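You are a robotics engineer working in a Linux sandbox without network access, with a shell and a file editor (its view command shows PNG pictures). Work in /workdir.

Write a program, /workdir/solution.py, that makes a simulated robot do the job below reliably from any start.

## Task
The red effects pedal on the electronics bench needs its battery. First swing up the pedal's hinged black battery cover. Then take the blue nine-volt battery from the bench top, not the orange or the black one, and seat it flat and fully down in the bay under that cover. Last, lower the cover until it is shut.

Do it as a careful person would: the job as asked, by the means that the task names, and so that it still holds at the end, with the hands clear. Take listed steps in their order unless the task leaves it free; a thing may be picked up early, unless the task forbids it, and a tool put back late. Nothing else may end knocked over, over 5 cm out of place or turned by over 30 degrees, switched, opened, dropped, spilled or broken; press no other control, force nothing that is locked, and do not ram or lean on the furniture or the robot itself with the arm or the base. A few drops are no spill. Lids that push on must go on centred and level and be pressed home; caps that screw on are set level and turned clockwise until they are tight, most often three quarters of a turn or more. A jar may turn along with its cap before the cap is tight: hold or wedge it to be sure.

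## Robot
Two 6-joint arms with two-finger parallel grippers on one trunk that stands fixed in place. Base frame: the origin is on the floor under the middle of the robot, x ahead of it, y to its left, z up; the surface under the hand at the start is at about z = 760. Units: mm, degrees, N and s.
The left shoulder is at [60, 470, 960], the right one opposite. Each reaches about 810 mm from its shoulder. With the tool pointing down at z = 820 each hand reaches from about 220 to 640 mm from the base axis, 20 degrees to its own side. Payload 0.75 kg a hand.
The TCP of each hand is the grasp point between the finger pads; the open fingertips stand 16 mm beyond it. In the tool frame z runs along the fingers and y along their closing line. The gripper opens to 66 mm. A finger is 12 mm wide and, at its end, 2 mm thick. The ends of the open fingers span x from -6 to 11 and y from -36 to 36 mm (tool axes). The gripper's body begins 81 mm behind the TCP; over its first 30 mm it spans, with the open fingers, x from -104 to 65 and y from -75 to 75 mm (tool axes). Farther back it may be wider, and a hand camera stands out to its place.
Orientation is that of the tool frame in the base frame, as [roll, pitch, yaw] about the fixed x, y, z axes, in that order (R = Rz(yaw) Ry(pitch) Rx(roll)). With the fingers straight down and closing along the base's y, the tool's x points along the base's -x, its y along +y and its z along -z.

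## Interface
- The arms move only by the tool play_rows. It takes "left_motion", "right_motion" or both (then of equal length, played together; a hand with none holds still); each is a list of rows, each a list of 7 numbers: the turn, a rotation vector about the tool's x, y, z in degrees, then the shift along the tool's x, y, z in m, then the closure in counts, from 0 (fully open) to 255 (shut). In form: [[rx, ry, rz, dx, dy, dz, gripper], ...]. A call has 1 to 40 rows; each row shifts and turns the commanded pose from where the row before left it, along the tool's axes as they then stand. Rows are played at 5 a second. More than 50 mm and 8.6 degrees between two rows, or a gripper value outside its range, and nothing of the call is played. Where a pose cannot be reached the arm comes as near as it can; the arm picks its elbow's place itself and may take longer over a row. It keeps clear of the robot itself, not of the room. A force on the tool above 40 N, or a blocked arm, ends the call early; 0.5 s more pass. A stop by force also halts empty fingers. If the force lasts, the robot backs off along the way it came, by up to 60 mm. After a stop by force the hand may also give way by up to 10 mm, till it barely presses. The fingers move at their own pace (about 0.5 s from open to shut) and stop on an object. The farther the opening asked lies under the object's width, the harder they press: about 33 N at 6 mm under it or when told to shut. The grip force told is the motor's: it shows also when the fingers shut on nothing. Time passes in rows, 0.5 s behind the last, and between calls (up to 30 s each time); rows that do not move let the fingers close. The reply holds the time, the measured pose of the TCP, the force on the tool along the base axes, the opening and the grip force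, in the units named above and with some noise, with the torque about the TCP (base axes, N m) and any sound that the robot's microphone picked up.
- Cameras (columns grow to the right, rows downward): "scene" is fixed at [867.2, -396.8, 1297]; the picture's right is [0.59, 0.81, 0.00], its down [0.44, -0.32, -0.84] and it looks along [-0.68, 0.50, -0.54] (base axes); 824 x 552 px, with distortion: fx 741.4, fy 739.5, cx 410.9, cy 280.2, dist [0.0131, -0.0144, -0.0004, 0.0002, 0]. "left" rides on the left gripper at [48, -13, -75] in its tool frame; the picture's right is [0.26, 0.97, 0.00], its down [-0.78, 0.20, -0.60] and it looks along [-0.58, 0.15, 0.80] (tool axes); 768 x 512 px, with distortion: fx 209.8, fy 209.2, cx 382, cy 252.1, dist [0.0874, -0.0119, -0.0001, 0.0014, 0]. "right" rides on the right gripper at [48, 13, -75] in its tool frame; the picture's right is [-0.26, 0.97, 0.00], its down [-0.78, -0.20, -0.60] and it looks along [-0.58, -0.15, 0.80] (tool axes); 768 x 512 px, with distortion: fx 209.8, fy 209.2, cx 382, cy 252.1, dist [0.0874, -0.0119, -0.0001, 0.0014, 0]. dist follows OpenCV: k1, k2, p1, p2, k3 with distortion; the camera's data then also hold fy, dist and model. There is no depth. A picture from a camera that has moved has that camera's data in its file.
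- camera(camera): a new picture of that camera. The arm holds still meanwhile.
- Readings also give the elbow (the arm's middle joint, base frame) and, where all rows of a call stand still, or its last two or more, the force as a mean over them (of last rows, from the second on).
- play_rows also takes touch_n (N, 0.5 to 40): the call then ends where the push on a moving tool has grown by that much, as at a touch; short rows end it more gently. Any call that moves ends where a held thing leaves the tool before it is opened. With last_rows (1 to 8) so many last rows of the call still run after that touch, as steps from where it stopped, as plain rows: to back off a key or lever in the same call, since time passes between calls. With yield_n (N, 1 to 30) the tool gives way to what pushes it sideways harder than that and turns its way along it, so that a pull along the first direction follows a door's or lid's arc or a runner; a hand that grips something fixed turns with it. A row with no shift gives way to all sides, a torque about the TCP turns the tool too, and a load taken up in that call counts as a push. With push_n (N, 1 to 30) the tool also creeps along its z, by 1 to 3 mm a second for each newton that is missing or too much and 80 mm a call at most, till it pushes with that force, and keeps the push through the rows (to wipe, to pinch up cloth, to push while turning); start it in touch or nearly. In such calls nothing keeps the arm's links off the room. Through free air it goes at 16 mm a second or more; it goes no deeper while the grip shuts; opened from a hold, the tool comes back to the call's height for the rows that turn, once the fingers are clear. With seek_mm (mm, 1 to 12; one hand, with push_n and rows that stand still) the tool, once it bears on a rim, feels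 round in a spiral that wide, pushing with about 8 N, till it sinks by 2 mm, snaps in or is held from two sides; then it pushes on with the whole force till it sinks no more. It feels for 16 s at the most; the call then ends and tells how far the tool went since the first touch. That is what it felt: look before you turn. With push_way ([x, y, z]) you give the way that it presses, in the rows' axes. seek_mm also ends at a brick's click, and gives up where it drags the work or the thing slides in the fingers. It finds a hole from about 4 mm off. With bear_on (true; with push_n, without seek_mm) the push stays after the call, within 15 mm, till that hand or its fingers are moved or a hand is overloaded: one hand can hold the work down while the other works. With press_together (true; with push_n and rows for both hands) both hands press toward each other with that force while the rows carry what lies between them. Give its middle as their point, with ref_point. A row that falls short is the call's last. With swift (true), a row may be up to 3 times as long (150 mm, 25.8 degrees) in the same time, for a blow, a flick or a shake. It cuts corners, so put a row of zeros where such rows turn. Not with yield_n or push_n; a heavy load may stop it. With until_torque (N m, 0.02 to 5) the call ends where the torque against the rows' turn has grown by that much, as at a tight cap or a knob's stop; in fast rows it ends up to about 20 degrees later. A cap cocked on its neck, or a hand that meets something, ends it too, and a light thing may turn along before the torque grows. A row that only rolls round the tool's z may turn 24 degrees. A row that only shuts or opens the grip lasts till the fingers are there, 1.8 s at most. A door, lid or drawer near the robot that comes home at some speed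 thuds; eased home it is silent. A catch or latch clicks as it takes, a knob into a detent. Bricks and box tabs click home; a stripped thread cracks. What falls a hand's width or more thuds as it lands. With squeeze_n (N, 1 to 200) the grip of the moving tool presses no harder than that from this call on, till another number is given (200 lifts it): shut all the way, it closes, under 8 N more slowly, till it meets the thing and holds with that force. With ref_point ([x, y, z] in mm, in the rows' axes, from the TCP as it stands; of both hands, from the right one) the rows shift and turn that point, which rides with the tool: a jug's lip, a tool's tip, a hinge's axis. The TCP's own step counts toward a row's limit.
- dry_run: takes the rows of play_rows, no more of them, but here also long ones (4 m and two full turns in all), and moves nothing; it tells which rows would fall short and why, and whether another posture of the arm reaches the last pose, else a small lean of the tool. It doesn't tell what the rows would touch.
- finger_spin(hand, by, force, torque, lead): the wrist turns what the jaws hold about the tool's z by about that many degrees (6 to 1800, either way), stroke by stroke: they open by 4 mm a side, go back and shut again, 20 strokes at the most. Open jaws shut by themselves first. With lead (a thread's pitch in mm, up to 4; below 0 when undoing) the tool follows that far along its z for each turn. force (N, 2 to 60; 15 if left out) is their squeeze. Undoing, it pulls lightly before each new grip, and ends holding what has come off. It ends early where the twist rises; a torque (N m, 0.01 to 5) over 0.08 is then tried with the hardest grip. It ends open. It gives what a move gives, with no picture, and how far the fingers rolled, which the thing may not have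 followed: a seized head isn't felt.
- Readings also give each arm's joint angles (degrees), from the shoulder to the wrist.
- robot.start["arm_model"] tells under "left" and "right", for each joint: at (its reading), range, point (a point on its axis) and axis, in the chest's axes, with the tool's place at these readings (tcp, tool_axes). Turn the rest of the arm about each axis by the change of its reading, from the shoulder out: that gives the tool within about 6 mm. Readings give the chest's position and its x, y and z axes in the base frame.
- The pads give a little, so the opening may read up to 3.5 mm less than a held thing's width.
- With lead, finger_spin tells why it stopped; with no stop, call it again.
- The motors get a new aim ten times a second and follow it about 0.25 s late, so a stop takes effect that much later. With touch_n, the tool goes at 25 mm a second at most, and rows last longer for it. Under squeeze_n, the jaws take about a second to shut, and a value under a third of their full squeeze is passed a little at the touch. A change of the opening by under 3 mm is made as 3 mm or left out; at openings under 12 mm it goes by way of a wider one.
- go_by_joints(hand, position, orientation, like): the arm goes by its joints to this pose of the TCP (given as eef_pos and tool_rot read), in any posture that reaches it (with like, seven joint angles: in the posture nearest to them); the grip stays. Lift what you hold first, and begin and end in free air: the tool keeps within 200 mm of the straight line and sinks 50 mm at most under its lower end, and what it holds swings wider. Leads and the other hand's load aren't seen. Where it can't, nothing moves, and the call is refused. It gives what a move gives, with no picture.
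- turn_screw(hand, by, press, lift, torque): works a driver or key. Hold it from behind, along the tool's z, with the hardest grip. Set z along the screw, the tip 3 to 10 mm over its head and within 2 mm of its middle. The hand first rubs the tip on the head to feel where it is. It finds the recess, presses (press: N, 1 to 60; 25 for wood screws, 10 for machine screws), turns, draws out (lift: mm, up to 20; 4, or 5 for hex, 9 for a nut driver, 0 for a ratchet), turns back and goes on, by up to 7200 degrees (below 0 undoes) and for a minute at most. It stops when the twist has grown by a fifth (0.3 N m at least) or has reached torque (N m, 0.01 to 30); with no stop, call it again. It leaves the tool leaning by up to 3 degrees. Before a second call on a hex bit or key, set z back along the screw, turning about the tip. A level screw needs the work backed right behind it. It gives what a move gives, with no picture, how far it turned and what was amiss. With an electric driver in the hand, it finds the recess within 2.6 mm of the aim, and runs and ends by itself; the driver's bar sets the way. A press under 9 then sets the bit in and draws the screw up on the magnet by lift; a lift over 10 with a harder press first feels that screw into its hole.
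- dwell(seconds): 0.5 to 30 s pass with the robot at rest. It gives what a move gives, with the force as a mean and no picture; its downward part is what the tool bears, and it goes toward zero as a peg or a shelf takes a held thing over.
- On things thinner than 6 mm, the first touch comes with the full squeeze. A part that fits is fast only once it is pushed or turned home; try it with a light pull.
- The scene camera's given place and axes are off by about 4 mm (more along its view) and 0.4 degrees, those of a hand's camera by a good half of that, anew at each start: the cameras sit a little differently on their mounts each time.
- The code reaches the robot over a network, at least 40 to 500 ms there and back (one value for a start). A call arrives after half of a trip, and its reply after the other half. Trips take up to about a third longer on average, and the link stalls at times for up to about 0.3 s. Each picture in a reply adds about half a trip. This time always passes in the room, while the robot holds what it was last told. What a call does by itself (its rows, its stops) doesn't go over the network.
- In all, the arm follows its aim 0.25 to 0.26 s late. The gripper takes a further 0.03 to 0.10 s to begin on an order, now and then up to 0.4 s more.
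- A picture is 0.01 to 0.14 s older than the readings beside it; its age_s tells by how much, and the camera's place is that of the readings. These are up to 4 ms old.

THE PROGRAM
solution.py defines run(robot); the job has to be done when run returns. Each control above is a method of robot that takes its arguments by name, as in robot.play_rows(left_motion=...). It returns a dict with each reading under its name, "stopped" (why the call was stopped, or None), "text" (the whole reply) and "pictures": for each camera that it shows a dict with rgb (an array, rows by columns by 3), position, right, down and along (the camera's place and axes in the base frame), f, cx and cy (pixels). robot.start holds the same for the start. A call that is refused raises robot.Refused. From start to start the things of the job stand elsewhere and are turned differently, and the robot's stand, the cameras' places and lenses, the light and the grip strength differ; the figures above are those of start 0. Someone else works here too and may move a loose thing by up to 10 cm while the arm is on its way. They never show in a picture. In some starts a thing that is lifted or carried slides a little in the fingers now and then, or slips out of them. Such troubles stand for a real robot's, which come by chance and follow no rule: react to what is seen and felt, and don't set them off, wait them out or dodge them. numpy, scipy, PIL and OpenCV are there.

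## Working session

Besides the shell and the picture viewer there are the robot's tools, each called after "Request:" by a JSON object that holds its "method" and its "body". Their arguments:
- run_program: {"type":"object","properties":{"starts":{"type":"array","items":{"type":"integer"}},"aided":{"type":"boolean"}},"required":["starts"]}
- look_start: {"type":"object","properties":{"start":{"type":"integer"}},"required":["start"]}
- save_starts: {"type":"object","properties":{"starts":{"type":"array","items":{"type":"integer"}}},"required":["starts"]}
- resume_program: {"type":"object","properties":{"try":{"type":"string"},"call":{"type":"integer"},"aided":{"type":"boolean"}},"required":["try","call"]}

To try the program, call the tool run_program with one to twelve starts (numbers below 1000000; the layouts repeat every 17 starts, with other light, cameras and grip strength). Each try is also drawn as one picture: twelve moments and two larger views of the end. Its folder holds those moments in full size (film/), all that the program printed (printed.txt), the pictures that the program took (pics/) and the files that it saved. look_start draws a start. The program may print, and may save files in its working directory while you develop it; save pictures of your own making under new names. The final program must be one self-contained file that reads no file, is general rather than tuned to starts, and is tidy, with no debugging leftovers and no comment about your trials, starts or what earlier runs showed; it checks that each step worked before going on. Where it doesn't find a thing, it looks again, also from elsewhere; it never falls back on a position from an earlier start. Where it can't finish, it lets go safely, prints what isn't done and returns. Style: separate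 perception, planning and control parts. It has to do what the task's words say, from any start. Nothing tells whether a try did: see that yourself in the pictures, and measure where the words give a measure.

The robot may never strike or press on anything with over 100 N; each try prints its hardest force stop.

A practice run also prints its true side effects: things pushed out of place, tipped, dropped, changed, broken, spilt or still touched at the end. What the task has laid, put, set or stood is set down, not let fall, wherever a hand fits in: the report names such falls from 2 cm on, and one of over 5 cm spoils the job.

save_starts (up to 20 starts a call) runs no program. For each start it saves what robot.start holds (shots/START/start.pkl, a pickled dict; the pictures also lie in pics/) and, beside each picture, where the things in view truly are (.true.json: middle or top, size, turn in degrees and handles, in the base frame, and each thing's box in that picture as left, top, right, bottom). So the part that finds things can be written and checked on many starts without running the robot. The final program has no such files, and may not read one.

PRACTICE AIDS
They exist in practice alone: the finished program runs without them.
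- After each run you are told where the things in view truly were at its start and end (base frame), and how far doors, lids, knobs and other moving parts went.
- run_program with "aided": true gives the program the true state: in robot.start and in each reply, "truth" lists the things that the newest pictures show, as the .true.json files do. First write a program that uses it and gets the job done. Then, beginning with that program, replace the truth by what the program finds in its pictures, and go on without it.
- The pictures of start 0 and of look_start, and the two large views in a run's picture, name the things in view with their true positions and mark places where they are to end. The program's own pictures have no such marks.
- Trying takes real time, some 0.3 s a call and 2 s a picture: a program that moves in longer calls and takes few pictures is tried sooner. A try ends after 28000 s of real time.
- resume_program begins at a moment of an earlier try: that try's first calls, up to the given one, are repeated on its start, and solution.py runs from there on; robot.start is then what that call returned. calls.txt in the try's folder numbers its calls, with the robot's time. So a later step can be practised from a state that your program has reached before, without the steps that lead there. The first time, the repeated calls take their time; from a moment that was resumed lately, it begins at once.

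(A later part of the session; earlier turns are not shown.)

Request:
{"method": "run_program", "body": {"starts": [101,102,103,104,105,106,107,108,109,110,111,112], "aided": true}}

```text
start 101: the program ran to its end; ended at 269 s after 109 calls; force stops 0; side effects: none; picture: runs/025_start101/film.png
truly, at the start (base frame, mm): overdrive battery cover middle [521.0, -50.0, 802.0], turned to -0.0 degrees (shut 0.0, open 100.0); nine-volt battery middle [381.0, 110.0, 768.0], turned -124.0 degrees; overdrive battery bay top [527.0, -50.0, 778.0], turned -90.0 degrees; pick punch lever middle [555.0, -320.0, 903.0], turned to -0.0 degrees (shut 0.0, open 50.0); battery tester load button middle [514.0, 160.0, 792.0], slid to -0.0 (shut 0.0, open 3.0); overdrive footswitch middle [584.0, -50.0, 810.0], slid to -0.0 (shut 0.0, open 3.0); celluloid strip middle [570.0, -185.0, 762.0], turned -84.0 degrees; celluloid strip middle [570.0, -185.0, 761.0], turned -90.0 degrees; overdrive level knob middle [616.0, -72.0, 813.0], turned to 135.0 degrees (shut 0.0, open 270.0); battery tester middle [550.0, 160.0, 779.0], turned -90.0 degrees; overdrive pedal middle [570.0, -50.0, 782.0], turned -90.0 degrees; overdrive drive knob middle [616.0, -28.0, 813.0], turned to 67.5 degrees (shut 0.0, open 270.0); second red patch lead plug middle [510.0, 293.0, 766.0], turned -179.0 degrees
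truly, at the end (base frame, mm): overdrive battery cover middle [521.0, -56.0, 802.0], turned to -0.0 degrees (shut 0.0, open 100.0); nine-volt battery middle [528.0, -56.0, 786.0], turned -86.0 degrees; overdrive battery bay top [527.0, -56.0, 778.0], turned -87.0 degrees; pick punch lever middle [555.0, -320.0, 903.0], turned to -0.0 degrees (shut 0.0, open 50.0); second red patch lead plug middle [510.0, 293.0, 766.0], turned -179.0 degrees; battery tester load button middle [514.0, 160.0, 792.0], slid to -0.0 (shut 0.0, open 3.0); metronome pendulum middle [544.0, -502.0, 884.0], turned to 0.0 degrees (shut -30.0, open 30.0); metronome tempo weight middle [541.0, -501.0, 873.0], slid to -0.0 (shut 0.0, open 80.0); battery tester middle [550.0, 160.0, 779.0], turned -90.0 degrees; celluloid strip middle [570.0, -185.0, 762.0], turned -84.0 degrees; celluloid strip middle [570.0, -185.0, 761.0], turned -90.0 degrees; second blue patch lead plug middle [580.0, 283.0, 766.0], turned -179.0 degrees; metronome catch middle [529.0, -461.0, 780.0], turned to -0.0 degrees (shut 0.0, open 48.0); overdrive footswitch middle [584.0, -53.0, 810.0], slid to -0.0 (shut 0.0, open 3.0); metronome middle [583.0, -509.0, 865.0], turned -100.0 degrees; overdrive level knob middle [617.0, -73.0, 813.0], turned to 135.0 degrees (shut 0.0, open 270.0)
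truly, parts that move: overdrive battery cover turns from 0 (shut) to 100 (open) degrees: -0 at the start, -0 to 95.2 on the way, -0 at the end; pick punch lever turns from 0 (shut) to 50 (open) degrees: -0 at the start, -0 to -0 on the way, -0 at the end; battery tester load button slides from 0 (shut) to 3 (open) mm: -0 at the start, -0 to -0 on the way, -0 at the end; overdrive footswitch slides from 0 (shut) to 3 (open) mm: -0 at the start, -0 to -0 on the way, -0 at the end; overdrive level knob turns from 0 (shut) to 270 (open) degrees: 135 at the start, 135 to 135 on the way, 135 at the end; overdrive drive knob turns from 0 (shut) to 270 (open) degrees: 67.5 at the start, 67.5 to 67.5 on the way, 67.5 at the end; metronome pendulum turns from -30 (shut) to 30 (open) degrees: 0 at the start, 0 to 0 on the way, 0 at the end; metronome tempo weight slides from 0 (shut) to 80 (open) mm: -0 at the start, -0 to -0 on the way, -0 at the end

start 102: the program ran to its end; ended at 317 s after 138 calls; force stops 0; side effects: none; picture: runs/025_start102/film.png
truly, at the start (base frame, mm): overdrive battery cover middle [521.0, -50.0, 802.0], turned to -0.0 degrees (shut 0.0, open 100.0); nine-volt battery middle [526.0, 37.0, 768.0], turned -115.0 degrees; overdrive battery bay top [527.0, -50.0, 778.0], turned -90.0 degrees; pick punch lever middle [555.0, -320.0, 903.0], turned to -0.0 degrees (shut 0.0, open 50.0); celluloid strip middle [570.0, -185.0, 762.0], turned -84.0 degrees; celluloid strip middle [570.0, -185.0, 761.0], turned -90.0 degrees; overdrive footswitch middle [584.0, -50.0, 810.0], slid to -0.0 (shut 0.0, open 3.0); overdrive level knob middle [616.0, -72.0, 813.0], turned to 135.0 degrees (shut 0.0, open 270.0); battery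 tester load button middle [514.0, 160.0, 792.0], slid to -0.0 (shut 0.0, open 3.0); overdrive pedal middle [570.0, -50.0, 782.0], turned -90.0 degrees; metronome pendulum middle [544.0, -502.0, 884.0], turned to 0.0 degrees (shut -30.0, open 30.0); metronome tempo weight middle [541.0, -501.0, 873.0], slid to -0.0 (shut 0.0, open 80.0); overdrive drive knob middle [616.0, -28.0, 813.0], turned to 67.5 degrees (shut 0.0, open 270.0); battery tester middle [550.0, 160.0, 779.0], turned -90.0 degrees; wired jack plug middle [710.0, -195.0, 796.0], turned -90.0 degrees; metronome middle [583.0, -509.0, 865.0], turned -100.0 degrees
truly, at the end (base frame, mm): overdrive battery cover middle [521.0, -50.0, 802.0], turned to -0.0 degrees (shut 0.0, open 100.0); nine-volt battery middle [527.0, -50.0, 786.0], turned -89.0 degrees; overdrive battery bay top [527.0, -50.0, 778.0], turned -90.0 degrees; pick punch lever middle [555.0, -320.0, 903.0], turned to -0.0 degrees (shut 0.0, open 50.0); second red patch lead plug middle [510.0, 293.0, 766.0], turned -179.0 degrees; battery tester load button middle [514.0, 160.0, 792.0], slid to -0.0 (shut 0.0, open 3.0); metronome pendulum middle [544.0, -502.0, 884.0], turned to 0.0 degrees (shut -30.0, open 30.0); battery tester middle [550.0, 160.0, 779.0], turned -90.0 degrees; celluloid strip middle [570.0, -185.0, 762.0], turned -84.0 degrees; second blue patch lead plug middle [580.0, 283.0, 766.0], turned -179.0 degrees; celluloid strip middle [570.0, -185.0, 761.0], turned -90.0 degrees; metronome catch middle [529.0, -461.0, 780.0], turned to -0.0 degrees (shut 0.0, open 48.0); red patch lead middle [530.0, 460.0, 764.0]; overdrive footswitch middle [584.0, -50.0, 810.0], slid to -0.0 (shut 0.0, open 3.0); overdrive level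 knob middle [616.0, -72.0, 813.0], turned to 135.0 degrees (shut 0.0, open 270.0); metronome middle [583.0, -509.0, 865.0], turned -100.0 degrees
truly, parts that move: overdrive battery cover turns from 0 (shut) to 100 (open) degrees: -0 at the start, -0 to 95.2 on the way, -0 at the end; pick punch lever turns from 0 (shut) to 50 (open) degrees: -0 at the start, -0 to -0 on the way, -0 at the end; overdrive footswitch slides from 0 (shut) to 3 (open) mm: -0 at the start, -0 to -0 on the way, -0 at the end; overdrive level knob turns from 0 (shut) to 270 (open) degrees: 135 at the start, 135 to 135 on the way, 135 at the end; battery tester load button slides from 0 (shut) to 3 (open) mm: -0 at the start, -0 to -0 on the way, -0 at the end; metronome pendulum turns from -30 (shut) to 30 (open) degrees: 0 at the start, 0 to 0 on the way, 0 at the end; metronome tempo weight slides from 0 (shut) to 80 (open) mm: -0 at the start, -0 to -0 on the way, -0 at the end; overdrive drive knob turns from 0 (shut) to 270 (open) degrees: 67.5 at the start, 67.5 to 67.5 on the way, 67.5 at the end

start 103: the program ran to its end; ended at 190 s after 89 calls; force stops 0; side effects: none; picture: runs/025_start103/film.png
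truly, at the start (base frame, mm): overdrive battery cover middle [521.0, -100.0, 802.0], turned to -0.0 degrees (shut 0.0, open 100.0); nine-volt battery middle [458.0, -113.0, 768.0], turned -72.0 degrees; overdrive battery bay top [527.0, -100.0, 778.0], turned -90.0 degrees; pick punch lever middle [555.0, -370.0, 903.0], turned to -0.0 degrees (shut 0.0, open 50.0); celluloid strip middle [570.0, -235.0, 762.0], turned -84.0 degrees; celluloid strip middle [570.0, -235.0, 761.0], turned -90.0 degrees; overdrive footswitch middle [584.0, -100.0, 810.0], slid to -0.0 (shut 0.0, open 3.0); metronome pendulum middle [544.0, -552.0, 884.0], turned to 0.0 degrees (shut -30.0, open 30.0); battery tester load button middle [514.0, 110.0, 792.0], slid to -0.0 (shut 0.0, open 3.0); overdrive level knob middle [616.0, -122.0, 813.0], turned to 135.0 degrees (shut 0.0, open 270.0); overdrive pedal middle [570.0, -100.0, 782.0], turned -90.0 degrees; overdrive drive knob middle [616.0, -78.0, 813.0], turned to 67.5 degrees (shut 0.0, open 270.0); metronome catch middle [529.0, -511.0, 780.0], turned to -0.0 degrees (shut 0.0, open 48.0); battery tester middle [550.0, 110.0, 779.0], turned -90.0 degrees; wired jack plug middle [710.0, -245.0, 796.0], turned -90.0 degrees; metronome middle [583.0, -559.0, 865.0], turned -100.0 degrees
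truly, at the end (base frame, mm): overdrive battery cover middle [522.0, -96.0, 802.0], turned to -0.0 degrees (shut 0.0, open 100.0); overdrive battery bay top [528.0, -96.0, 778.0], turned -92.0 degrees; pick punch lever middle [555.0, -370.0, 903.0], turned to -0.0 degrees (shut 0.0, open 50.0); second red patch lead plug middle [510.0, 243.0, 766.0], turned -179.0 degrees; battery tester load button middle [514.0, 110.0, 792.0], slid to -0.0 (shut 0.0, open 3.0); red patch lead middle [530.0, 410.0, 764.0]; celluloid strip middle [570.0, -235.0, 762.0], turned -84.0 degrees; celluloid strip middle [570.0, -235.0, 761.0], turned -90.0 degrees; second blue patch lead plug middle [580.0, 233.0, 766.0], turned -179.0 degrees; battery tester middle [550.0, 110.0, 779.0], turned -90.0 degrees; overdrive footswitch middle [585.0, -98.0, 810.0], slid to -0.0 (shut 0.0, open 3.0); overdrive level knob middle [616.0, -122.0, 813.0], turned to 135.0 degrees (shut 0.0, open 270.0); overdrive pedal middle [571.0, -98.0, 782.0], turned -92.0 degrees; metronome catch middle [529.0, -511.0, 780.0], turned to -0.0 degrees (shut 0.0, open 48.0); blue patch lead middle [600.0, 400.0, 764.0]; overdrive drive knob middle [618.0, -78.0, 813.0], turned to 67.5 degrees (shut 0.0, open 270.0)
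truly, parts that move: overdrive battery cover turns from 0 (shut) to 100 (open) degrees: -0 at the start, -0 to 95.6 on the way, -0 at the end; pick punch lever turns from 0 (shut) to 50 (open) degrees: -0 at the start, -0 to -0 on the way, -0 at the end; overdrive footswitch slides from 0 (shut) to 3 (open) mm: -0 at the start, -0 to -0 on the way, -0 at the end; metronome pendulum turns from -30 (shut) to 30 (open) degrees: 0 at the start, 0 to 0 on the way, 0 at the end; battery tester load button slides from 0 (shut) to 3 (open) mm: -0 at the start, -0 to -0 on the way, -0 at the end; overdrive level knob turns from 0 (shut) to 270 (open) degrees: 135 at the start, 135 to 135 on the way, 135 at the end; overdrive drive knob turns from 0 (shut) to 270 (open) degrees: 67.5 at the start, 67.5 to 67.5 on the way, 67.5 at the end; metronome catch turns from 0 (shut) to 48 (open) degrees: -0 at the start, -0 to -0 on the way, -0 at the end

start 104: the program ran to its end; ended at 128 s after 56 calls; force stops 0; side effects: none; picture: runs/025_start104/film.png
truly, at the start (base frame, mm): overdrive battery cover middle [521.0, -50.0, 802.0], turned to -0.0 degrees (shut 0.0, open 100.0); nine-volt battery middle [431.0, 139.0, 768.0], turned 1.0 degrees; overdrive battery bay top [527.0, -50.0, 778.0], turned -90.0 degrees; battery tester load button middle [514.0, 160.0, 792.0], slid to -0.0 (shut 0.0, open 3.0); battery tester middle [550.0, 160.0, 779.0], turned -90.0 degrees; nine-volt battery middle [585.0, 60.0, 768.0], turned -82.0 degrees; overdrive footswitch middle [584.0, -50.0, 810.0], slid to -0.0 (shut 0.0, open 3.0); second red patch lead plug middle [510.0, 293.0, 766.0], turned -179.0 degrees; overdrive drive knob middle [616.0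, -28.0, 813.0], turned to 67.5 degrees (shut 0.0, open 270.0); overdrive pedal middle [570.0, -50.0, 782.0], turned -90.0 degrees; overdrive level knob middle [616.0, -72.0, 813.0], turned to 135.0 degrees (shut 0.0, open 270.0); second blue patch lead plug middle [580.0, 283.0, 766.0], turned -179.0 degrees; pick punch lever middle [555.0, -320.0, 903.0], turned to -0.0 degrees (shut 0.0, open 50.0); vacuum tube middle [706.0, 90.0, 821.0], turned -90.0 degrees; vacuum tube middle [706.0, 140.0, 821.0], turned -90.0 degrees; vacuum tube middle [706.0, 40.0, 821.0], turned -90.0 degrees
truly, at the end (base frame, mm): overdrive battery cover middle [561.0, -52.0, 840.0], turned to 96.2 degrees (shut 0.0, open 100.0); nine-volt battery middle [455.0, 212.0, 768.0], turned 6.0 degrees; overdrive battery bay top [527.0, -54.0, 778.0], turned -87.0 degrees; pick punch lever middle [555.0, -320.0, 903.0], turned to -0.0 degrees (shut 0.0, open 50.0); second red patch lead plug middle [510.0, 293.0, 766.0], turned -179.0 degrees; battery tester load button middle [514.0, 160.0, 792.0], slid to -0.0 (shut 0.0, open 3.0); metronome pendulum middle [544.0, -502.0, 884.0], turned to 0.0 degrees (shut -30.0, open 30.0); battery tester middle [550.0, 160.0, 779.0], turned -90.0 degrees; second blue patch lead plug middle [580.0, 283.0, 766.0], turned -179.0 degrees; celluloid strip middle [570.0, -185.0, 762.0], turned -84.0 degrees; celluloid strip middle [570.0, -185.0, 761.0], turned -90.0 degrees; red patch lead middle [530.0, 460.0, 764.0]; metronome middle [583.0, -509.0, 865.0], turned -100.0 degrees; overdrive footswitch middle [584.0, -51.0, 810.0], slid to -0.0 (shut 0.0, open 3.0); overdrive level knob middle [617.0, -72.0, 813.0], turned to 135.0 degrees (shut 0.0,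 open 270.0); blue patch lead middle [600.0, 450.0, 764.0]
truly, parts that move: overdrive battery cover turns from 0 (shut) to 100 (open) degrees: -0 at the start, -0 to 96.2 on the way, 96.2 at the end; battery tester load button slides from 0 (shut) to 3 (open) mm: -0 at the start, -0 to -0 on the way, -0 at the end; overdrive footswitch slides from 0 (shut) to 3 (open) mm: -0 at the start, -0 to -0 on the way, -0 at the end; overdrive drive knob turns from 0 (shut) to 270 (open) degrees: 67.5 at the start, 67.5 to 67.5 on the way, 67.5 at the end; overdrive level knob turns from 0 (shut) to 270 (open) degrees: 135 at the start, 135 to 135 on the way, 135 at the end; pick punch lever turns from 0 (shut) to 50 (open) degrees: -0 at the start, -0 to -0 on the way, -0 at the end; metronome pendulum turns from -30 (shut) to 30 (open) degrees: 0 at the start, 0 to 0 on the way, 0 at the end
Not done: seat the battery, shut the cover (the left arm cannot reach far enough).

start 105: the program ran to its end; ended at 247 s after 114 calls; force stops 0; side effects: none; picture: runs/025_start105/film.png
truly, at the start (base frame, mm): overdrive battery cover middle [521.0, 0.0, 802.0], turned to -0.0 degrees (shut 0.0, open 100.0); nine-volt battery middle [440.0, 220.0, 768.0], turned 146.0 degrees; overdrive battery bay top [527.0, 0.0, 778.0], turned -90.0 degrees; battery tester load button middle [514.0, 210.0, 792.0], slid to -0.0 (shut 0.0, open 3.0); battery tester middle [550.0, 210.0, 779.0], turned -90.0 degrees; second red patch lead plug middle [510.0, 343.0, 766.0], turned -179.0 degrees; nine-volt battery middle [585.0, 110.0, 768.0], turned -82.0 degrees; second blue patch lead plug middle [580.0, 333.0, 766.0], turned -179.0 degrees; overdrive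 footswitch middle [584.0, 0.0, 810.0], slid to -0.0 (shut 0.0, open 3.0); overdrive drive knob middle [616.0, 22.0, 813.0], turned to 67.5 degrees (shut 0.0, open 270.0); pick punch lever middle [555.0, -270.0, 903.0], turned to -0.0 degrees (shut 0.0, open 50.0); overdrive pedal middle [570.0, 0.0, 782.0], turned -90.0 degrees; vacuum tube middle [706.0, 190.0, 821.0], turned -90.0 degrees; overdrive level knob middle [616.0, -22.0, 813.0], turned to 135.0 degrees (shut 0.0, open 270.0); vacuum tube middle [706.0, 140.0, 821.0], turned -90.0 degrees; vacuum tube middle [706.0, 90.0, 821.0], turned -90.0 degrees
truly, at the end (base frame, mm): overdrive battery cover middle [521.0, -3.0, 802.0], turned to -0.0 degrees (shut 0.0, open 100.0); nine-volt battery middle [526.0, -4.0, 786.0], turned -89.0 degrees; overdrive battery bay top [527.0, -2.0, 778.0], turned -89.0 degrees; pick punch lever middle [555.0, -270.0, 903.0], turned to -0.0 degrees (shut 0.0, open 50.0); battery tester load button middle [514.0, 210.0, 792.0], slid to -0.0 (shut 0.0, open 3.0); second red patch lead plug middle [510.0, 343.0, 766.0], turned -179.0 degrees; metronome pendulum middle [544.0, -452.0, 884.0], turned to 0.0 degrees (shut -30.0, open 30.0); metronome tempo weight middle [541.0, -451.0, 873.0], slid to -0.0 (shut 0.0, open 80.0); battery tester middle [550.0, 210.0, 779.0], turned -90.0 degrees; metronome catch middle [529.0, -411.0, 780.0], turned to -0.0 degrees (shut 0.0, open 48.0); second blue patch lead plug middle [580.0, 333.0, 766.0], turned -179.0 degrees; celluloid strip middle [570.0, -135.0, 762.0], turned -84.0 degrees; celluloid strip middle [570.0, -135.0, 761.0], turned -90.0 degrees; metronome middle [584.0, -459.0, 865.0], turned -100.0 degrees; red patch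 lead middle [530.0, 510.0, 764.0]; nine-volt battery middle [585.0, 110.0, 768.0], turned -82.0 degrees
truly, parts that move: overdrive battery cover turns from 0 (shut) to 100 (open) degrees: -0 at the start, -0 to 94.2 on the way, -0 at the end; battery tester load button slides from 0 (shut) to 3 (open) mm: -0 at the start, -0 to -0 on the way, -0 at the end; overdrive footswitch slides from 0 (shut) to 3 (open) mm: -0 at the start, -0 to -0 on the way, -0 at the end; overdrive drive knob turns from 0 (shut) to 270 (open) degrees: 67.5 at the start, 67.5 to 67.5 on the way, 67.5 at the end; pick punch lever turns from 0 (shut) to 50 (open) degrees: -0 at the start, -0 to -0 on the way, -0 at the end; overdrive level knob turns from 0 (shut) to 270 (open) degrees: 135 at the start, 135 to 135 on the way, 135 at the end; metronome pendulum turns from -30 (shut) to 30 (open) degrees: 0 at the start, 0 to 0 on the way, 0 at the end; metronome tempo weight slides from 0 (shut) to 80 (open) mm: -0 at the start, -0 to -0 on the way, -0 at the end

start 106: the program ran to its end; ended at 235 s after 106 calls; force stops 1, the hardest at 40 N; side effects: none; picture: runs/025_start106/film.png
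truly, at the start (base frame, mm): overdrive battery cover middle [521.0, -100.0, 802.0], turned to -0.0 degrees (shut 0.0, open 100.0); nine-volt battery middle [448.0, -92.0, 768.0], turned 179.0 degrees; overdrive battery bay top [527.0, -100.0, 778.0], turned -90.0 degrees; pick punch lever middle [555.0, -370.0, 903.0], turned to -0.0 degrees (shut 0.0, open 50.0); battery tester load button middle [514.0, 110.0, 792.0], slid to -0.0 (shut 0.0, open 3.0); battery tester middle [550.0, 110.0, 779.0], turned -90.0 degrees; metronome pendulum middle [544.0, -552.0, 884.0], turned to 0.0 degrees (shut -30.0, open 30.0); second red patch lead plug middle [510.0, 243.0, 766.0], turned -179.0 degrees; celluloid strip middle [570.0, -235.0, 762.0], turned -84.0 degrees; celluloid strip middle [570.0, -235.0, 761.0], turned -90.0 degrees; nine-volt battery middle [585.0, 10.0, 768.0], turned -82.0 degrees; second blue patch lead plug middle [580.0, 233.0, 766.0], turned -179.0 degrees; metronome middle [584.0, -559.0, 865.0], turned -100.0 degrees; overdrive footswitch middle [584.0, -100.0, 810.0], slid to -0.0 (shut 0.0, open 3.0); overdrive level knob middle [616.0, -122.0, 813.0], turned to 135.0 degrees (shut 0.0, open 270.0); overdrive drive knob middle [616.0, -78.0, 813.0], turned to 67.5 degrees (shut 0.0, open 270.0)
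truly, at the end (base frame, mm): overdrive battery cover middle [521.0, -99.0, 802.0], turned to -0.0 degrees (shut 0.0, open 100.0); nine-volt battery middle [527.0, -97.0, 786.0], turned -90.0 degrees; overdrive battery bay top [527.0, -99.0, 778.0], turned -91.0 degrees; pick punch lever middle [555.0, -370.0, 903.0], turned to -0.0 degrees (shut 0.0, open 50.0); second red patch lead plug middle [510.0, 243.0, 766.0], turned -179.0 degrees; battery tester load button middle [514.0, 110.0, 792.0], slid to -0.0 (shut 0.0, open 3.0); red patch lead middle [530.0, 410.0, 764.0]; celluloid strip middle [570.0, -235.0, 762.0], turned -84.0 degrees; second blue patch lead plug middle [580.0, 233.0, 766.0], turned -179.0 degrees; celluloid strip middle [570.0, -235.0, 761.0], turned -90.0 degrees; battery tester middle [550.0, 110.0, 779.0], turned -90.0 degrees; overdrive footswitch middle [584.0, -99.0, 810.0], slid to -0.0 (shut 0.0, open 3.0); overdrive level knob middle [616.0, -122.0, 813.0], turned to 135.0 degrees (shut 0.0, open 270.0); overdrive pedal middle [570.0, -99.0, 782.0], turned -91.0 degrees; blue patch lead middle [600.0, 400.0, 764.0]; overdrive drive knob middle [616.0, -78.0, 813.0], turned to 67.5 degrees (shut 0.0, open 270.0)
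truly, parts that move: overdrive battery cover turns from 0 (shut) to 100 (open) degrees: -0 at the start, -0 to 94.7 on the way, -0 at the end; pick punch lever turns from 0 (shut) to 50 (open) degrees: -0 at the start, -0 to -0 on the way, -0 at the end; battery tester load button slides from 0 (shut) to 3 (open) mm: -0 at the start, -0 to -0 on the way, -0 at the end; metronome pendulum turns from -30 (shut) to 30 (open) degrees: 0 at the start, 0 to 0 on the way, 0 at the end; overdrive footswitch slides from 0 (shut) to 3 (open) mm: -0 at the start, -0 to -0 on the way, -0 at the end; overdrive level knob turns from 0 (shut) to 270 (open) degrees: 135 at the start, 135 to 135 on the way, 135 at the end; overdrive drive knob turns from 0 (shut) to 270 (open) degrees: 67.5 at the start, 67.5 to 67.5 on the way, 67.5 at the end

start 107: the program ran to its end; ended at 190 s after 87 calls; force stops 0; side effects: none; picture: runs/025_start107/film.png
truly, at the start (base frame, mm): overdrive battery cover middle [521.0, 0.0, 802.0], turned to -0.0 degrees (shut 0.0, open 100.0); nine-volt battery middle [458.0, 15.0, 768.0], turned -73.0 degrees; overdrive battery bay top [527.0, 0.0, 778.0], turned -90.0 degrees; pick punch lever middle [555.0, -270.0, 903.0], turned to -0.0 degrees (shut 0.0, open 50.0); celluloid strip middle [570.0, -135.0, 762.0], turned -84.0 degrees; celluloid strip middle [570.0, -135.0, 761.0], turned -90.0 degrees; overdrive footswitch middle [584.0, 0.0, 810.0], slid to -0.0 (shut 0.0, open 3.0); overdrive level knob middle [616.0, -22.0, 813.0], turned to 135.0 degrees (shut 0.0, open 270.0); metronome pendulum middle [544.0, -452.0, 884.0], turned to 0.0 degrees (shut -30.0, open 30.0); metronome tempo weight middle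 [541.0, -451.0, 873.0], slid to -0.0 (shut 0.0, open 80.0); overdrive pedal middle [570.0, 0.0, 782.0], turned -90.0 degrees; metronome catch middle [529.0, -411.0, 780.0], turned to -0.0 degrees (shut 0.0, open 48.0); overdrive drive knob middle [616.0, 22.0, 813.0], turned to 67.5 degrees (shut 0.0, open 270.0); wired jack plug middle [710.0, -144.0, 796.0], turned -90.0 degrees; metronome middle [584.0, -459.0, 865.0], turned -100.0 degrees; battery tester load button middle [514.0, 210.0, 792.0], slid to -0.0 (shut 0.0, open 3.0)
truly, at the end (base frame, mm): overdrive battery cover middle [522.0, 4.0, 802.0], turned to -0.0 degrees (shut 0.0, open 100.0); nine-volt battery middle [529.0, 2.0, 786.0], turned -90.0 degrees; overdrive battery bay top [528.0, 3.0, 778.0], turned -92.0 degrees; pick punch lever middle [555.0, -270.0, 903.0], turned to -0.0 degrees (shut 0.0, open 50.0); battery tester load button middle [514.0, 210.0, 792.0], slid to -0.0 (shut 0.0, open 3.0); metronome pendulum middle [544.0, -452.0, 884.0], turned to 0.0 degrees (shut -30.0, open 30.0); second red patch lead plug middle [510.0, 343.0, 766.0], turned -179.0 degrees; metronome tempo weight middle [541.0, -451.0, 873.0], slid to -0.0 (shut 0.0, open 80.0); battery tester middle [550.0, 210.0, 779.0], turned -90.0 degrees; metronome catch middle [529.0, -411.0, 780.0], turned to -0.0 degrees (shut 0.0, open 48.0); second blue patch lead plug middle [580.0, 333.0, 766.0], turned -179.0 degrees; celluloid strip middle [570.0, -135.0, 762.0], turned -84.0 degrees; celluloid strip middle [570.0, -135.0, 761.0], turned -90.0 degrees; metronome middle [584.0, -459.0, 865.0], turned -100.0 degrees; nine-volt battery middle [585.0, 110.0, 768.0], turned -82.0 degrees; overdrive footswitch middle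 [585.0, 1.0, 810.0], slid to -0.0 (shut 0.0, open 3.0)
truly, parts that move: overdrive battery cover turns from 0 (shut) to 100 (open) degrees: -0 at the start, -0 to 95.1 on the way, -0 at the end; pick punch lever turns from 0 (shut) to 50 (open) degrees: -0 at the start, -0 to -0 on the way, -0 at the end; overdrive footswitch slides from 0 (shut) to 3 (open) mm: -0 at the start, -0 to -0 on the way, -0 at the end; overdrive level knob turns from 0 (shut) to 270 (open) degrees: 135 at the start, 135 to 135 on the way, 135 at the end; metronome pendulum turns from -30 (shut) to 30 (open) degrees: 0 at the start, 0 to 0 on the way, 0 at the end; metronome tempo weight slides from 0 (shut) to 80 (open) mm: -0 at the start, -0 to -0 on the way, -0 at the end; metronome catch turns from 0 (shut) to 48 (open) degrees: -0 at the start, -0 to -0 on the way, -0 at the end; overdrive drive knob turns from 0 (shut) to 270 (open) degrees: 67.5 at the start, 67.5 to 67.5 on the way, 67.5 at the end

start 108: the program ran to its end; ended at 277 s after 119 calls; force stops 0; side effects: none; picture: runs/025_start108/film.png
truly, at the start (base frame, mm): overdrive battery cover middle [521.0, -50.0, 802.0], turned to -0.0 degrees (shut 0.0, open 100.0); nine-volt battery middle [446.0, 28.0, 768.0], turned 62.0 degrees; overdrive battery bay top [527.0, -50.0, 778.0], turned -90.0 degrees; battery tester load button middle [514.0, 160.0, 792.0], slid to -0.0 (shut 0.0, open 3.0); pick punch lever middle [555.0, -320.0, 903.0], turned to -0.0 degrees (shut 0.0, open 50.0); battery tester middle [550.0, 160.0, 779.0], turned -90.0 degrees; second red patch lead plug middle [510.0, 293.0, 766.0], turned -179.0 degrees; celluloid strip middle [570.0, -185.0, 762.0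], turned -84.0 degrees; celluloid strip middle [570.0, -185.0, 761.0], turned -90.0 degrees; overdrive footswitch middle [584.0, -50.0, 810.0], slid to -0.0 (shut 0.0, open 3.0); overdrive level knob middle [616.0, -72.0, 813.0], turned to 135.0 degrees (shut 0.0, open 270.0); nine-volt battery middle [585.0, 60.0, 768.0], turned -82.0 degrees; overdrive pedal middle [570.0, -50.0, 782.0], turned -90.0 degrees; second blue patch lead plug middle [580.0, 283.0, 766.0], turned -179.0 degrees; overdrive drive knob middle [616.0, -28.0, 813.0], turned to 67.5 degrees (shut 0.0, open 270.0); vacuum tube middle [706.0, 140.0, 821.0], turned -90.0 degrees
truly, at the end (base frame, mm): overdrive battery cover middle [521.0, -53.0, 802.0], turned to -0.0 degrees (shut 0.0, open 100.0); nine-volt battery middle [527.0, -53.0, 786.0], turned -88.0 degrees; overdrive battery bay top [527.0, -53.0, 778.0], turned -88.0 degrees; pick punch lever middle [555.0, -320.0, 903.0], turned to -0.0 degrees (shut 0.0, open 50.0); second red patch lead plug middle [510.0, 293.0, 766.0], turned -179.0 degrees; battery tester load button middle [514.0, 160.0, 792.0], slid to -0.0 (shut 0.0, open 3.0); metronome pendulum middle [544.0, -502.0, 884.0], turned to 0.0 degrees (shut -30.0, open 30.0); metronome tempo weight middle [541.0, -501.0, 873.0], slid to -0.0 (shut 0.0, open 80.0); battery tester middle [550.0, 160.0, 779.0], turned -90.0 degrees; celluloid strip middle [570.0, -185.0, 762.0], turned -84.0 degrees; second blue patch lead plug middle [580.0, 283.0, 766.0], turned -179.0 degrees; celluloid strip middle [570.0, -185.0, 761.0], turned -90.0 degrees; metronome catch middle [529.0, -461.0, 780.0], turned to -0.0 degrees (shut 0.0, open 48.0); overdrive footswitch middle [584.0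, -52.0, 810.0], slid to -0.0 (shut 0.0, open 3.0); metronome middle [583.0, -509.0, 865.0], turned -100.0 degrees; overdrive level knob middle [617.0, -73.0, 813.0], turned to 135.0 degrees (shut 0.0, open 270.0)
truly, parts that move: overdrive battery cover turns from 0 (shut) to 100 (open) degrees: -0 at the start, -0 to 95.2 on the way, -0 at the end; battery tester load button slides from 0 (shut) to 3 (open) mm: -0 at the start, -0 to -0 on the way, -0 at the end; pick punch lever turns from 0 (shut) to 50 (open) degrees: -0 at the start, -0 to -0 on the way, -0 at the end; overdrive footswitch slides from 0 (shut) to 3 (open) mm: -0 at the start, -0 to -0 on the way, -0 at the end; overdrive level knob turns from 0 (shut) to 270 (open) degrees: 135 at the start, 135 to 135 on the way, 135 at the end; overdrive drive knob turns from 0 (shut) to 270 (open) degrees: 67.5 at the start, 67.5 to 67.5 on the way, 67.5 at the end; metronome pendulum turns from -30 (shut) to 30 (open) degrees: 0 at the start, 0 to 0 on the way, 0 at the end; metronome tempo weight slides from 0 (shut) to 80 (open) mm: -0 at the start, -0 to -0 on the way, -0 at the end

start 109: the program ran to its end; ended at 250 s after 107 calls; force stops 0; side effects: none; picture: runs/025_start109/film.png
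truly, at the start (base frame, mm): overdrive battery cover middle [521.0, -100.0, 802.0], turned to -0.0 degrees (shut 0.0, open 100.0); nine-volt battery middle [416.0, -35.0, 768.0], turned 127.0 degrees; overdrive battery bay top [527.0, -100.0, 778.0], turned -90.0 degrees; pick punch lever middle [555.0, -370.0, 903.0], turned to -0.0 degrees (shut 0.0, open 50.0); battery tester load button middle [514.0, 110.0, 792.0], slid to -0.0 (shut 0.0, open 3.0); battery tester middle [550.0, 110.0, 779.0], turned -90.0 degrees; overdrive footswitch middle [584.0, -100.0, 810.0], slid to -0.0 (shut 0.0, open 3.0); celluloid strip middle [570.0, -235.0, 762.0], turned -84.0 degrees; celluloid strip middle [570.0, -235.0, 761.0], turned -90.0 degrees; nine-volt battery middle [585.0, 10.0, 768.0], turned -82.0 degrees; second red patch lead plug middle [510.0, 243.0, 766.0], turned -179.0 degrees; overdrive level knob middle [616.0, -122.0, 813.0], turned to 135.0 degrees (shut 0.0, open 270.0); overdrive pedal middle [570.0, -100.0, 782.0], turned -90.0 degrees; overdrive drive knob middle [616.0, -78.0, 813.0], turned to 67.5 degrees (shut 0.0, open 270.0); second blue patch lead plug middle [580.0, 233.0, 766.0], turned -179.0 degrees; metronome pendulum middle [544.0, -552.0, 884.0], turned to 0.0 degrees (shut -30.0, open 30.0)
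truly, at the end (base frame, mm): overdrive battery cover middle [521.0, -96.0, 802.0], turned to -0.0 degrees (shut 0.0, open 100.0); nine-volt battery middle [528.0, -97.0, 786.0], turned -91.0 degrees; overdrive battery bay top [527.0, -96.0, 778.0], turned -92.0 degrees; pick punch lever middle [555.0, -370.0, 903.0], turned to -0.0 degrees (shut 0.0, open 50.0); second red patch lead plug middle [510.0, 243.0, 766.0], turned -179.0 degrees; battery tester load button middle [514.0, 110.0, 792.0], slid to -0.0 (shut 0.0, open 3.0); red patch lead middle [530.0, 410.0, 764.0]; celluloid strip middle [570.0, -235.0, 762.0], turned -84.0 degrees; celluloid strip middle [570.0, -235.0, 761.0], turned -90.0 degrees; second blue patch lead plug middle [580.0, 233.0, 766.0], turned -179.0 degrees; battery tester middle [550.0, 110.0, 779.0], turned -90.0 degrees; overdrive footswitch middle [584.0, -98.0, 810.0], slid to -0.0 (shut 0.0, open 3.0); metronome pendulum middle [544.0, -552.0, 884.0], turned to 0.0 degrees (shut -30.0, open 30.0); metronome tempo weight middle [541.0, -551.0, 873.0], slid to -0.0 (shut 0.0, open 80.0); metronome catch middle [529.0, -511.0, 780.0], turned to -0.0 degrees (shut 0.0, open 48.0); overdrive level knob middle [616.0, -121.0, 813.0], turned to 135.0 degrees (shut 0.0, open 270.0)
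truly, parts that move: overdrive battery cover turns from 0 (shut) to 100 (open) degrees: -0 at the start, -0 to 96.2 on the way, -0 at the end; pick punch lever turns from 0 (shut) to 50 (open) degrees: -0 at the start, -0 to -0 on the way, -0 at the end; battery tester load button slides from 0 (shut) to 3 (open) mm: -0 at the start, -0 to -0 on the way, -0 at the end; overdrive footswitch slides from 0 (shut) to 3 (open) mm: -0 at the start, -0 to -0 on the way, -0 at the end; overdrive level knob turns from 0 (shut) to 270 (open) degrees: 135 at the start, 135 to 135 on the way, 135 at the end; overdrive drive knob turns from 0 (shut) to 270 (open) degrees: 67.5 at the start, 67.5 to 67.5 on the way, 67.5 at the end; metronome pendulum turns from -30 (shut) to 30 (open) degrees: 0 at the start, 0 to 0 on the way, 0 at the end; metronome tempo weight slides from 0 (shut) to 80 (open) mm: -0 at the start, -0 to -0 on the way, -0 at the end

start 110: the program ran to its end; ended at 324 s after 133 calls; force stops 0; side effects: none; picture: runs/025_start110/film.png
truly, at the start (base frame, mm): overdrive battery cover middle [521.0, -50.0, 802.0], turned to -0.0 degrees (shut 0.0, open 100.0); nine-volt battery middle [428.0, 110.0, 768.0], turned -47.0 degrees; overdrive battery bay top [527.0, -50.0, 778.0], turned -90.0 degrees; pick punch lever middle [555.0, -320.0, 903.0], turned to -0.0 degrees (shut 0.0, open 50.0); battery tester load button middle [514.0, 160.0, 792.0], slid to -0.0 (shut 0.0, open 3.0); overdrive footswitch middle [584.0, -50.0, 810.0], slid to -0.0 (shut 0.0, open 3.0); celluloid strip middle [570.0, -185.0, 762.0], turned -84.0 degrees; celluloid strip middle [570.0, -185.0, 761.0], turned -90.0 degrees; overdrive level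 knob middle [616.0, -72.0, 813.0], turned to 135.0 degrees (shut 0.0, open 270.0); overdrive pedal middle [570.0, -50.0, 782.0], turned -90.0 degrees; overdrive drive knob middle [616.0, -28.0, 813.0], turned to 67.5 degrees (shut 0.0, open 270.0); battery tester middle [550.0, 160.0, 779.0], turned -90.0 degrees; second red patch lead plug middle [510.0, 293.0, 766.0], turned -179.0 degrees; nine-volt battery middle [585.0, 60.0, 768.0], turned -82.0 degrees; wired jack plug middle [710.0, -195.0, 796.0], turned -90.0 degrees; second blue patch lead plug middle [580.0, 283.0, 766.0], turned -179.0 degrees
truly, at the end (base frame, mm): overdrive battery cover middle [523.0, -67.0, 802.0], turned to -0.0 degrees (shut 0.0, open 100.0); nine-volt battery middle [528.0, -67.0, 786.0], turned -82.0 degrees; overdrive battery bay top [529.0, -67.0, 778.0], turned -82.0 degrees; pick punch lever middle [555.0, -320.0, 903.0], turned to -0.0 degrees (shut 0.0, open 50.0); battery tester load button middle [514.0, 160.0, 792.0], slid to -0.0 (shut 0.0, open 3.0); second red patch lead plug middle [510.0, 293.0, 766.0], turned -179.0 degrees; metronome pendulum middle [544.0, -502.0, 884.0], turned to 0.0 degrees (shut -30.0, open 30.0); battery tester middle [550.0, 160.0, 779.0], turned -90.0 degrees; celluloid strip middle [570.0, -185.0, 762.0], turned -84.0 degrees; celluloid strip middle [570.0, -185.0, 761.0], turned -90.0 degrees; second blue patch lead plug middle [580.0, 283.0, 766.0], turned -179.0 degrees; red patch lead middle [530.0, 460.0, 764.0]; overdrive footswitch middle [586.0, -59.0, 810.0], slid to -0.0 (shut 0.0, open 3.0); metronome middle [583.0, -509.0, 865.0], turned -100.0 degrees; overdrive pedal middle [572.0, -61.0, 782.0], turned -82.0 degrees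; overdrive level knob middle [620.0, -76.0, 813.0], turned to 135.0 degrees (shut 0.0, open 270.0)
truly, parts that move: overdrive battery cover turns from 0 (shut) to 100 (open) degrees: -0 at the start, -0 to 94.1 on the way, -0 at the end; pick punch lever turns from 0 (shut) to 50 (open) degrees: -0 at the start, -0 to -0 on the way, -0 at the end; battery tester load button slides from 0 (shut) to 3 (open) mm: -0 at the start, -0 to -0 on the way, -0 at the end; overdrive footswitch slides from 0 (shut) to 3 (open) mm: -0 at the start, -0 to -0 on the way, -0 at the end; overdrive level knob turns from 0 (shut) to 270 (open) degrees: 135 at the start, 135 to 135 on the way, 135 at the end; overdrive drive knob turns from 0 (shut) to 270 (open) degrees: 67.5 at the start, 67.5 to 67.5 on the way, 67.5 at the end; metronome pendulum turns from -30 (shut) to 30 (open) degrees: 0 at the start, 0 to 0 on the way, 0 at the end

start 111: the program ran to its end; ended at 226 s after 105 calls; force stops 0; side effects: none; picture: runs/025_start111/film.png
truly, at the start (base frame, mm): overdrive battery cover middle [571.0, 0.0, 802.0], turned to -0.0 degrees (shut 0.0, open 100.0); nine-volt battery middle [493.0, 30.0, 768.0], turned 138.0 degrees; overdrive battery bay top [577.0, 0.0, 778.0], turned -90.0 degrees; pick punch lever middle [605.0, -270.0, 903.0], turned to -0.0 degrees (shut 0.0, open 50.0); overdrive footswitch middle [634.0, 0.0, 810.0], slid to -0.0 (shut 0.0, open 3.0); celluloid strip middle [620.0, -135.0, 762.0], turned -84.0 degrees; celluloid strip middle [620.0, -135.0, 761.0], turned -90.0 degrees; overdrive pedal middle [620.0, 0.0, 782.0], turned -90.0 degrees; overdrive level knob middle [666.0, -22.0, 813.0], turned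 to 135.0 degrees (shut 0.0, open 270.0); overdrive drive knob middle [666.0, 22.0, 813.0], turned to 67.5 degrees (shut 0.0, open 270.0); battery tester load button middle [564.0, 210.0, 792.0], slid to -0.0 (shut 0.0, open 3.0)
truly, at the end (base frame, mm): overdrive battery cover middle [571.0, 0.0, 802.0], turned to -0.0 degrees (shut 0.0, open 100.0); nine-volt battery middle [577.0, 0.0, 786.0], turned -91.0 degrees; overdrive battery bay top [577.0, 0.0, 778.0], turned -90.0 degrees; pick punch lever middle [605.0, -270.0, 903.0], turned to -0.0 degrees (shut 0.0, open 50.0); battery tester load button middle [564.0, 210.0, 792.0], slid to -0.0 (shut 0.0, open 3.0); second red patch lead plug middle [560.0, 343.0, 766.0], turned -179.0 degrees; battery tester middle [600.0, 210.0, 779.0], turned -90.0 degrees; second blue patch lead plug middle [630.0, 333.0, 766.0], turned -179.0 degrees; celluloid strip middle [620.0, -135.0, 762.0], turned -84.0 degrees; celluloid strip middle [620.0, -135.0, 761.0], turned -90.0 degrees; metronome middle [634.0, -459.0, 865.0], turned -100.0 degrees; red patch lead middle [580.0, 510.0, 764.0]; nine-volt battery middle [635.0, 110.0, 768.0], turned -82.0 degrees
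truly, parts that move: overdrive battery cover turns from 0 (shut) to 100 (open) degrees: -0 at the start, -0 to 95.6 on the way, -0 at the end; pick punch lever turns from 0 (shut) to 50 (open) degrees: -0 at the start, -0 to -0 on the way, -0 at the end; overdrive footswitch slides from 0 (shut) to 3 (open) mm: -0 at the start, -0 to -0 on the way, -0 at the end; overdrive level knob turns from 0 (shut) to 270 (open) degrees: 135 at the start, 135 to 135 on the way, 135 at the end; overdrive drive knob turns from 0 (shut) to 270 (open) degrees: 67.5 at the start, 67.5 to 67.5 on the way, 67.5 at the end; battery tester load button slides from 0 (shut) to 3 (open) mm: -0 at the start, -0 to -0 on the way, -0 at the end; metronome pendulum turns from -30 (shut) to 30 (open) degrees: 0 at the start, 0 to 0 on the way, 0 at the end; metronome tempo weight slides from 0 (shut) to 80 (open) mm: -0 at the start, -0 to -0 on the way, -0 at the end

start 112: the program ran to its end; ended at 329 s after 133 calls; force stops 0; side effects: none; picture: runs/025_start112/film.png
truly, at the start (base frame, mm): overdrive battery cover middle [521.0, -50.0, 802.0], turned to -0.0 degrees (shut 0.0, open 100.0); nine-volt battery middle [419.0, 75.0, 768.0], turned 129.0 degrees; overdrive battery bay top [527.0, -50.0, 778.0], turned -90.0 degrees; pick punch lever middle [555.0, -320.0, 903.0], turned to -0.0 degrees (shut 0.0, open 50.0); celluloid strip middle [570.0, -185.0, 762.0], turned -84.0 degrees; celluloid strip middle [570.0, -185.0, 761.0], turned -90.0 degrees; overdrive footswitch middle [584.0, -50.0, 810.0], slid to -0.0 (shut 0.0, open 3.0); overdrive level knob middle [616.0, -72.0, 813.0], turned to 135.0 degrees (shut 0.0, open 270.0); overdrive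 pedal middle [570.0, -50.0, 782.0], turned -90.0 degrees; battery tester load button middle [514.0, 160.0, 792.0], slid to -0.0 (shut 0.0, open 3.0); overdrive drive knob middle [616.0, -28.0, 813.0], turned to 67.5 degrees (shut 0.0, open 270.0); metronome pendulum middle [544.0, -502.0, 884.0], turned to 0.0 degrees (shut -30.0, open 30.0); metronome catch middle [529.0, -461.0, 780.0], turned to -0.0 degrees (shut 0.0, open 48.0); battery tester middle [550.0, 160.0, 779.0], turned -90.0 degrees; wired jack plug middle [710.0, -195.0, 796.0], turned -90.0 degrees; nine-volt battery middle [585.0, 60.0, 768.0], turned -82.0 degrees
truly, at the end (base frame, mm): overdrive battery cover middle [521.0, -53.0, 802.0], turned to -0.0 degrees (shut 0.0, open 100.0); nine-volt battery middle [524.0, -53.0, 786.0], turned -89.0 degrees; overdrive battery bay top [527.0, -53.0, 778.0], turned -89.0 degrees; pick punch lever middle [555.0, -320.0, 903.0], turned to -0.0 degrees (shut 0.0, open 50.0); second red patch lead plug middle [510.0, 293.0, 766.0], turned -179.0 degrees; battery tester load button middle [514.0, 160.0, 792.0], slid to -0.0 (shut 0.0, open 3.0); metronome pendulum middle [544.0, -502.0, 884.0], turned to 0.0 degrees (shut -30.0, open 30.0); battery tester middle [550.0, 160.0, 779.0], turned -90.0 degrees; celluloid strip middle [570.0, -185.0, 762.0], turned -84.0 degrees; celluloid strip middle [570.0, -185.0, 761.0], turned -90.0 degrees; second blue patch lead plug middle [580.0, 283.0, 766.0], turned -179.0 degrees; red patch lead middle [530.0, 460.0, 764.0]; overdrive footswitch middle [584.0, -51.0, 810.0], slid to -0.0 (shut 0.0, open 3.0); metronome middle [583.0, -509.0, 865.0], turned -100.0 degrees; overdrive level knob middle [616.0,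 -73.0, 813.0], turned to 135.0 degrees (shut 0.0, open 270.0); overdrive pedal middle [570.0, -52.0, 782.0], turned -89.0 degrees
truly, parts that move: overdrive battery cover turns from 0 (shut) to 100 (open) degrees: -0 at the start, -0 to 95.8 on the way, -0 at the end; pick punch lever turns from 0 (shut) to 50 (open) degrees: -0 at the start, -0 to -0 on the way, -0 at the end; overdrive footswitch slides from 0 (shut) to 3 (open) mm: -0 at the start, -0 to -0 on the way, -0 at the end; overdrive level knob turns from 0 (shut) to 270 (open) degrees: 135 at the start, 135 to 135 on the way, 135 at the end; battery tester load button slides from 0 (shut) to 3 (open) mm: -0 at the start, -0 to -0 on the way, -0 at the end; overdrive drive knob turns from 0 (shut) to 270 (open) degrees: 67.5 at the start, 67.5 to 67.5 on the way, 67.5 at the end; metronome pendulum turns from -30 (shut) to 30 (open) degrees: 0 at the start, 0 to 0 on the way, 0 at the end; metronome catch turns from 0 (shut) to 48 (open) degrees: -0 at the start, -0 to -0 on the way, -0 at the end
```

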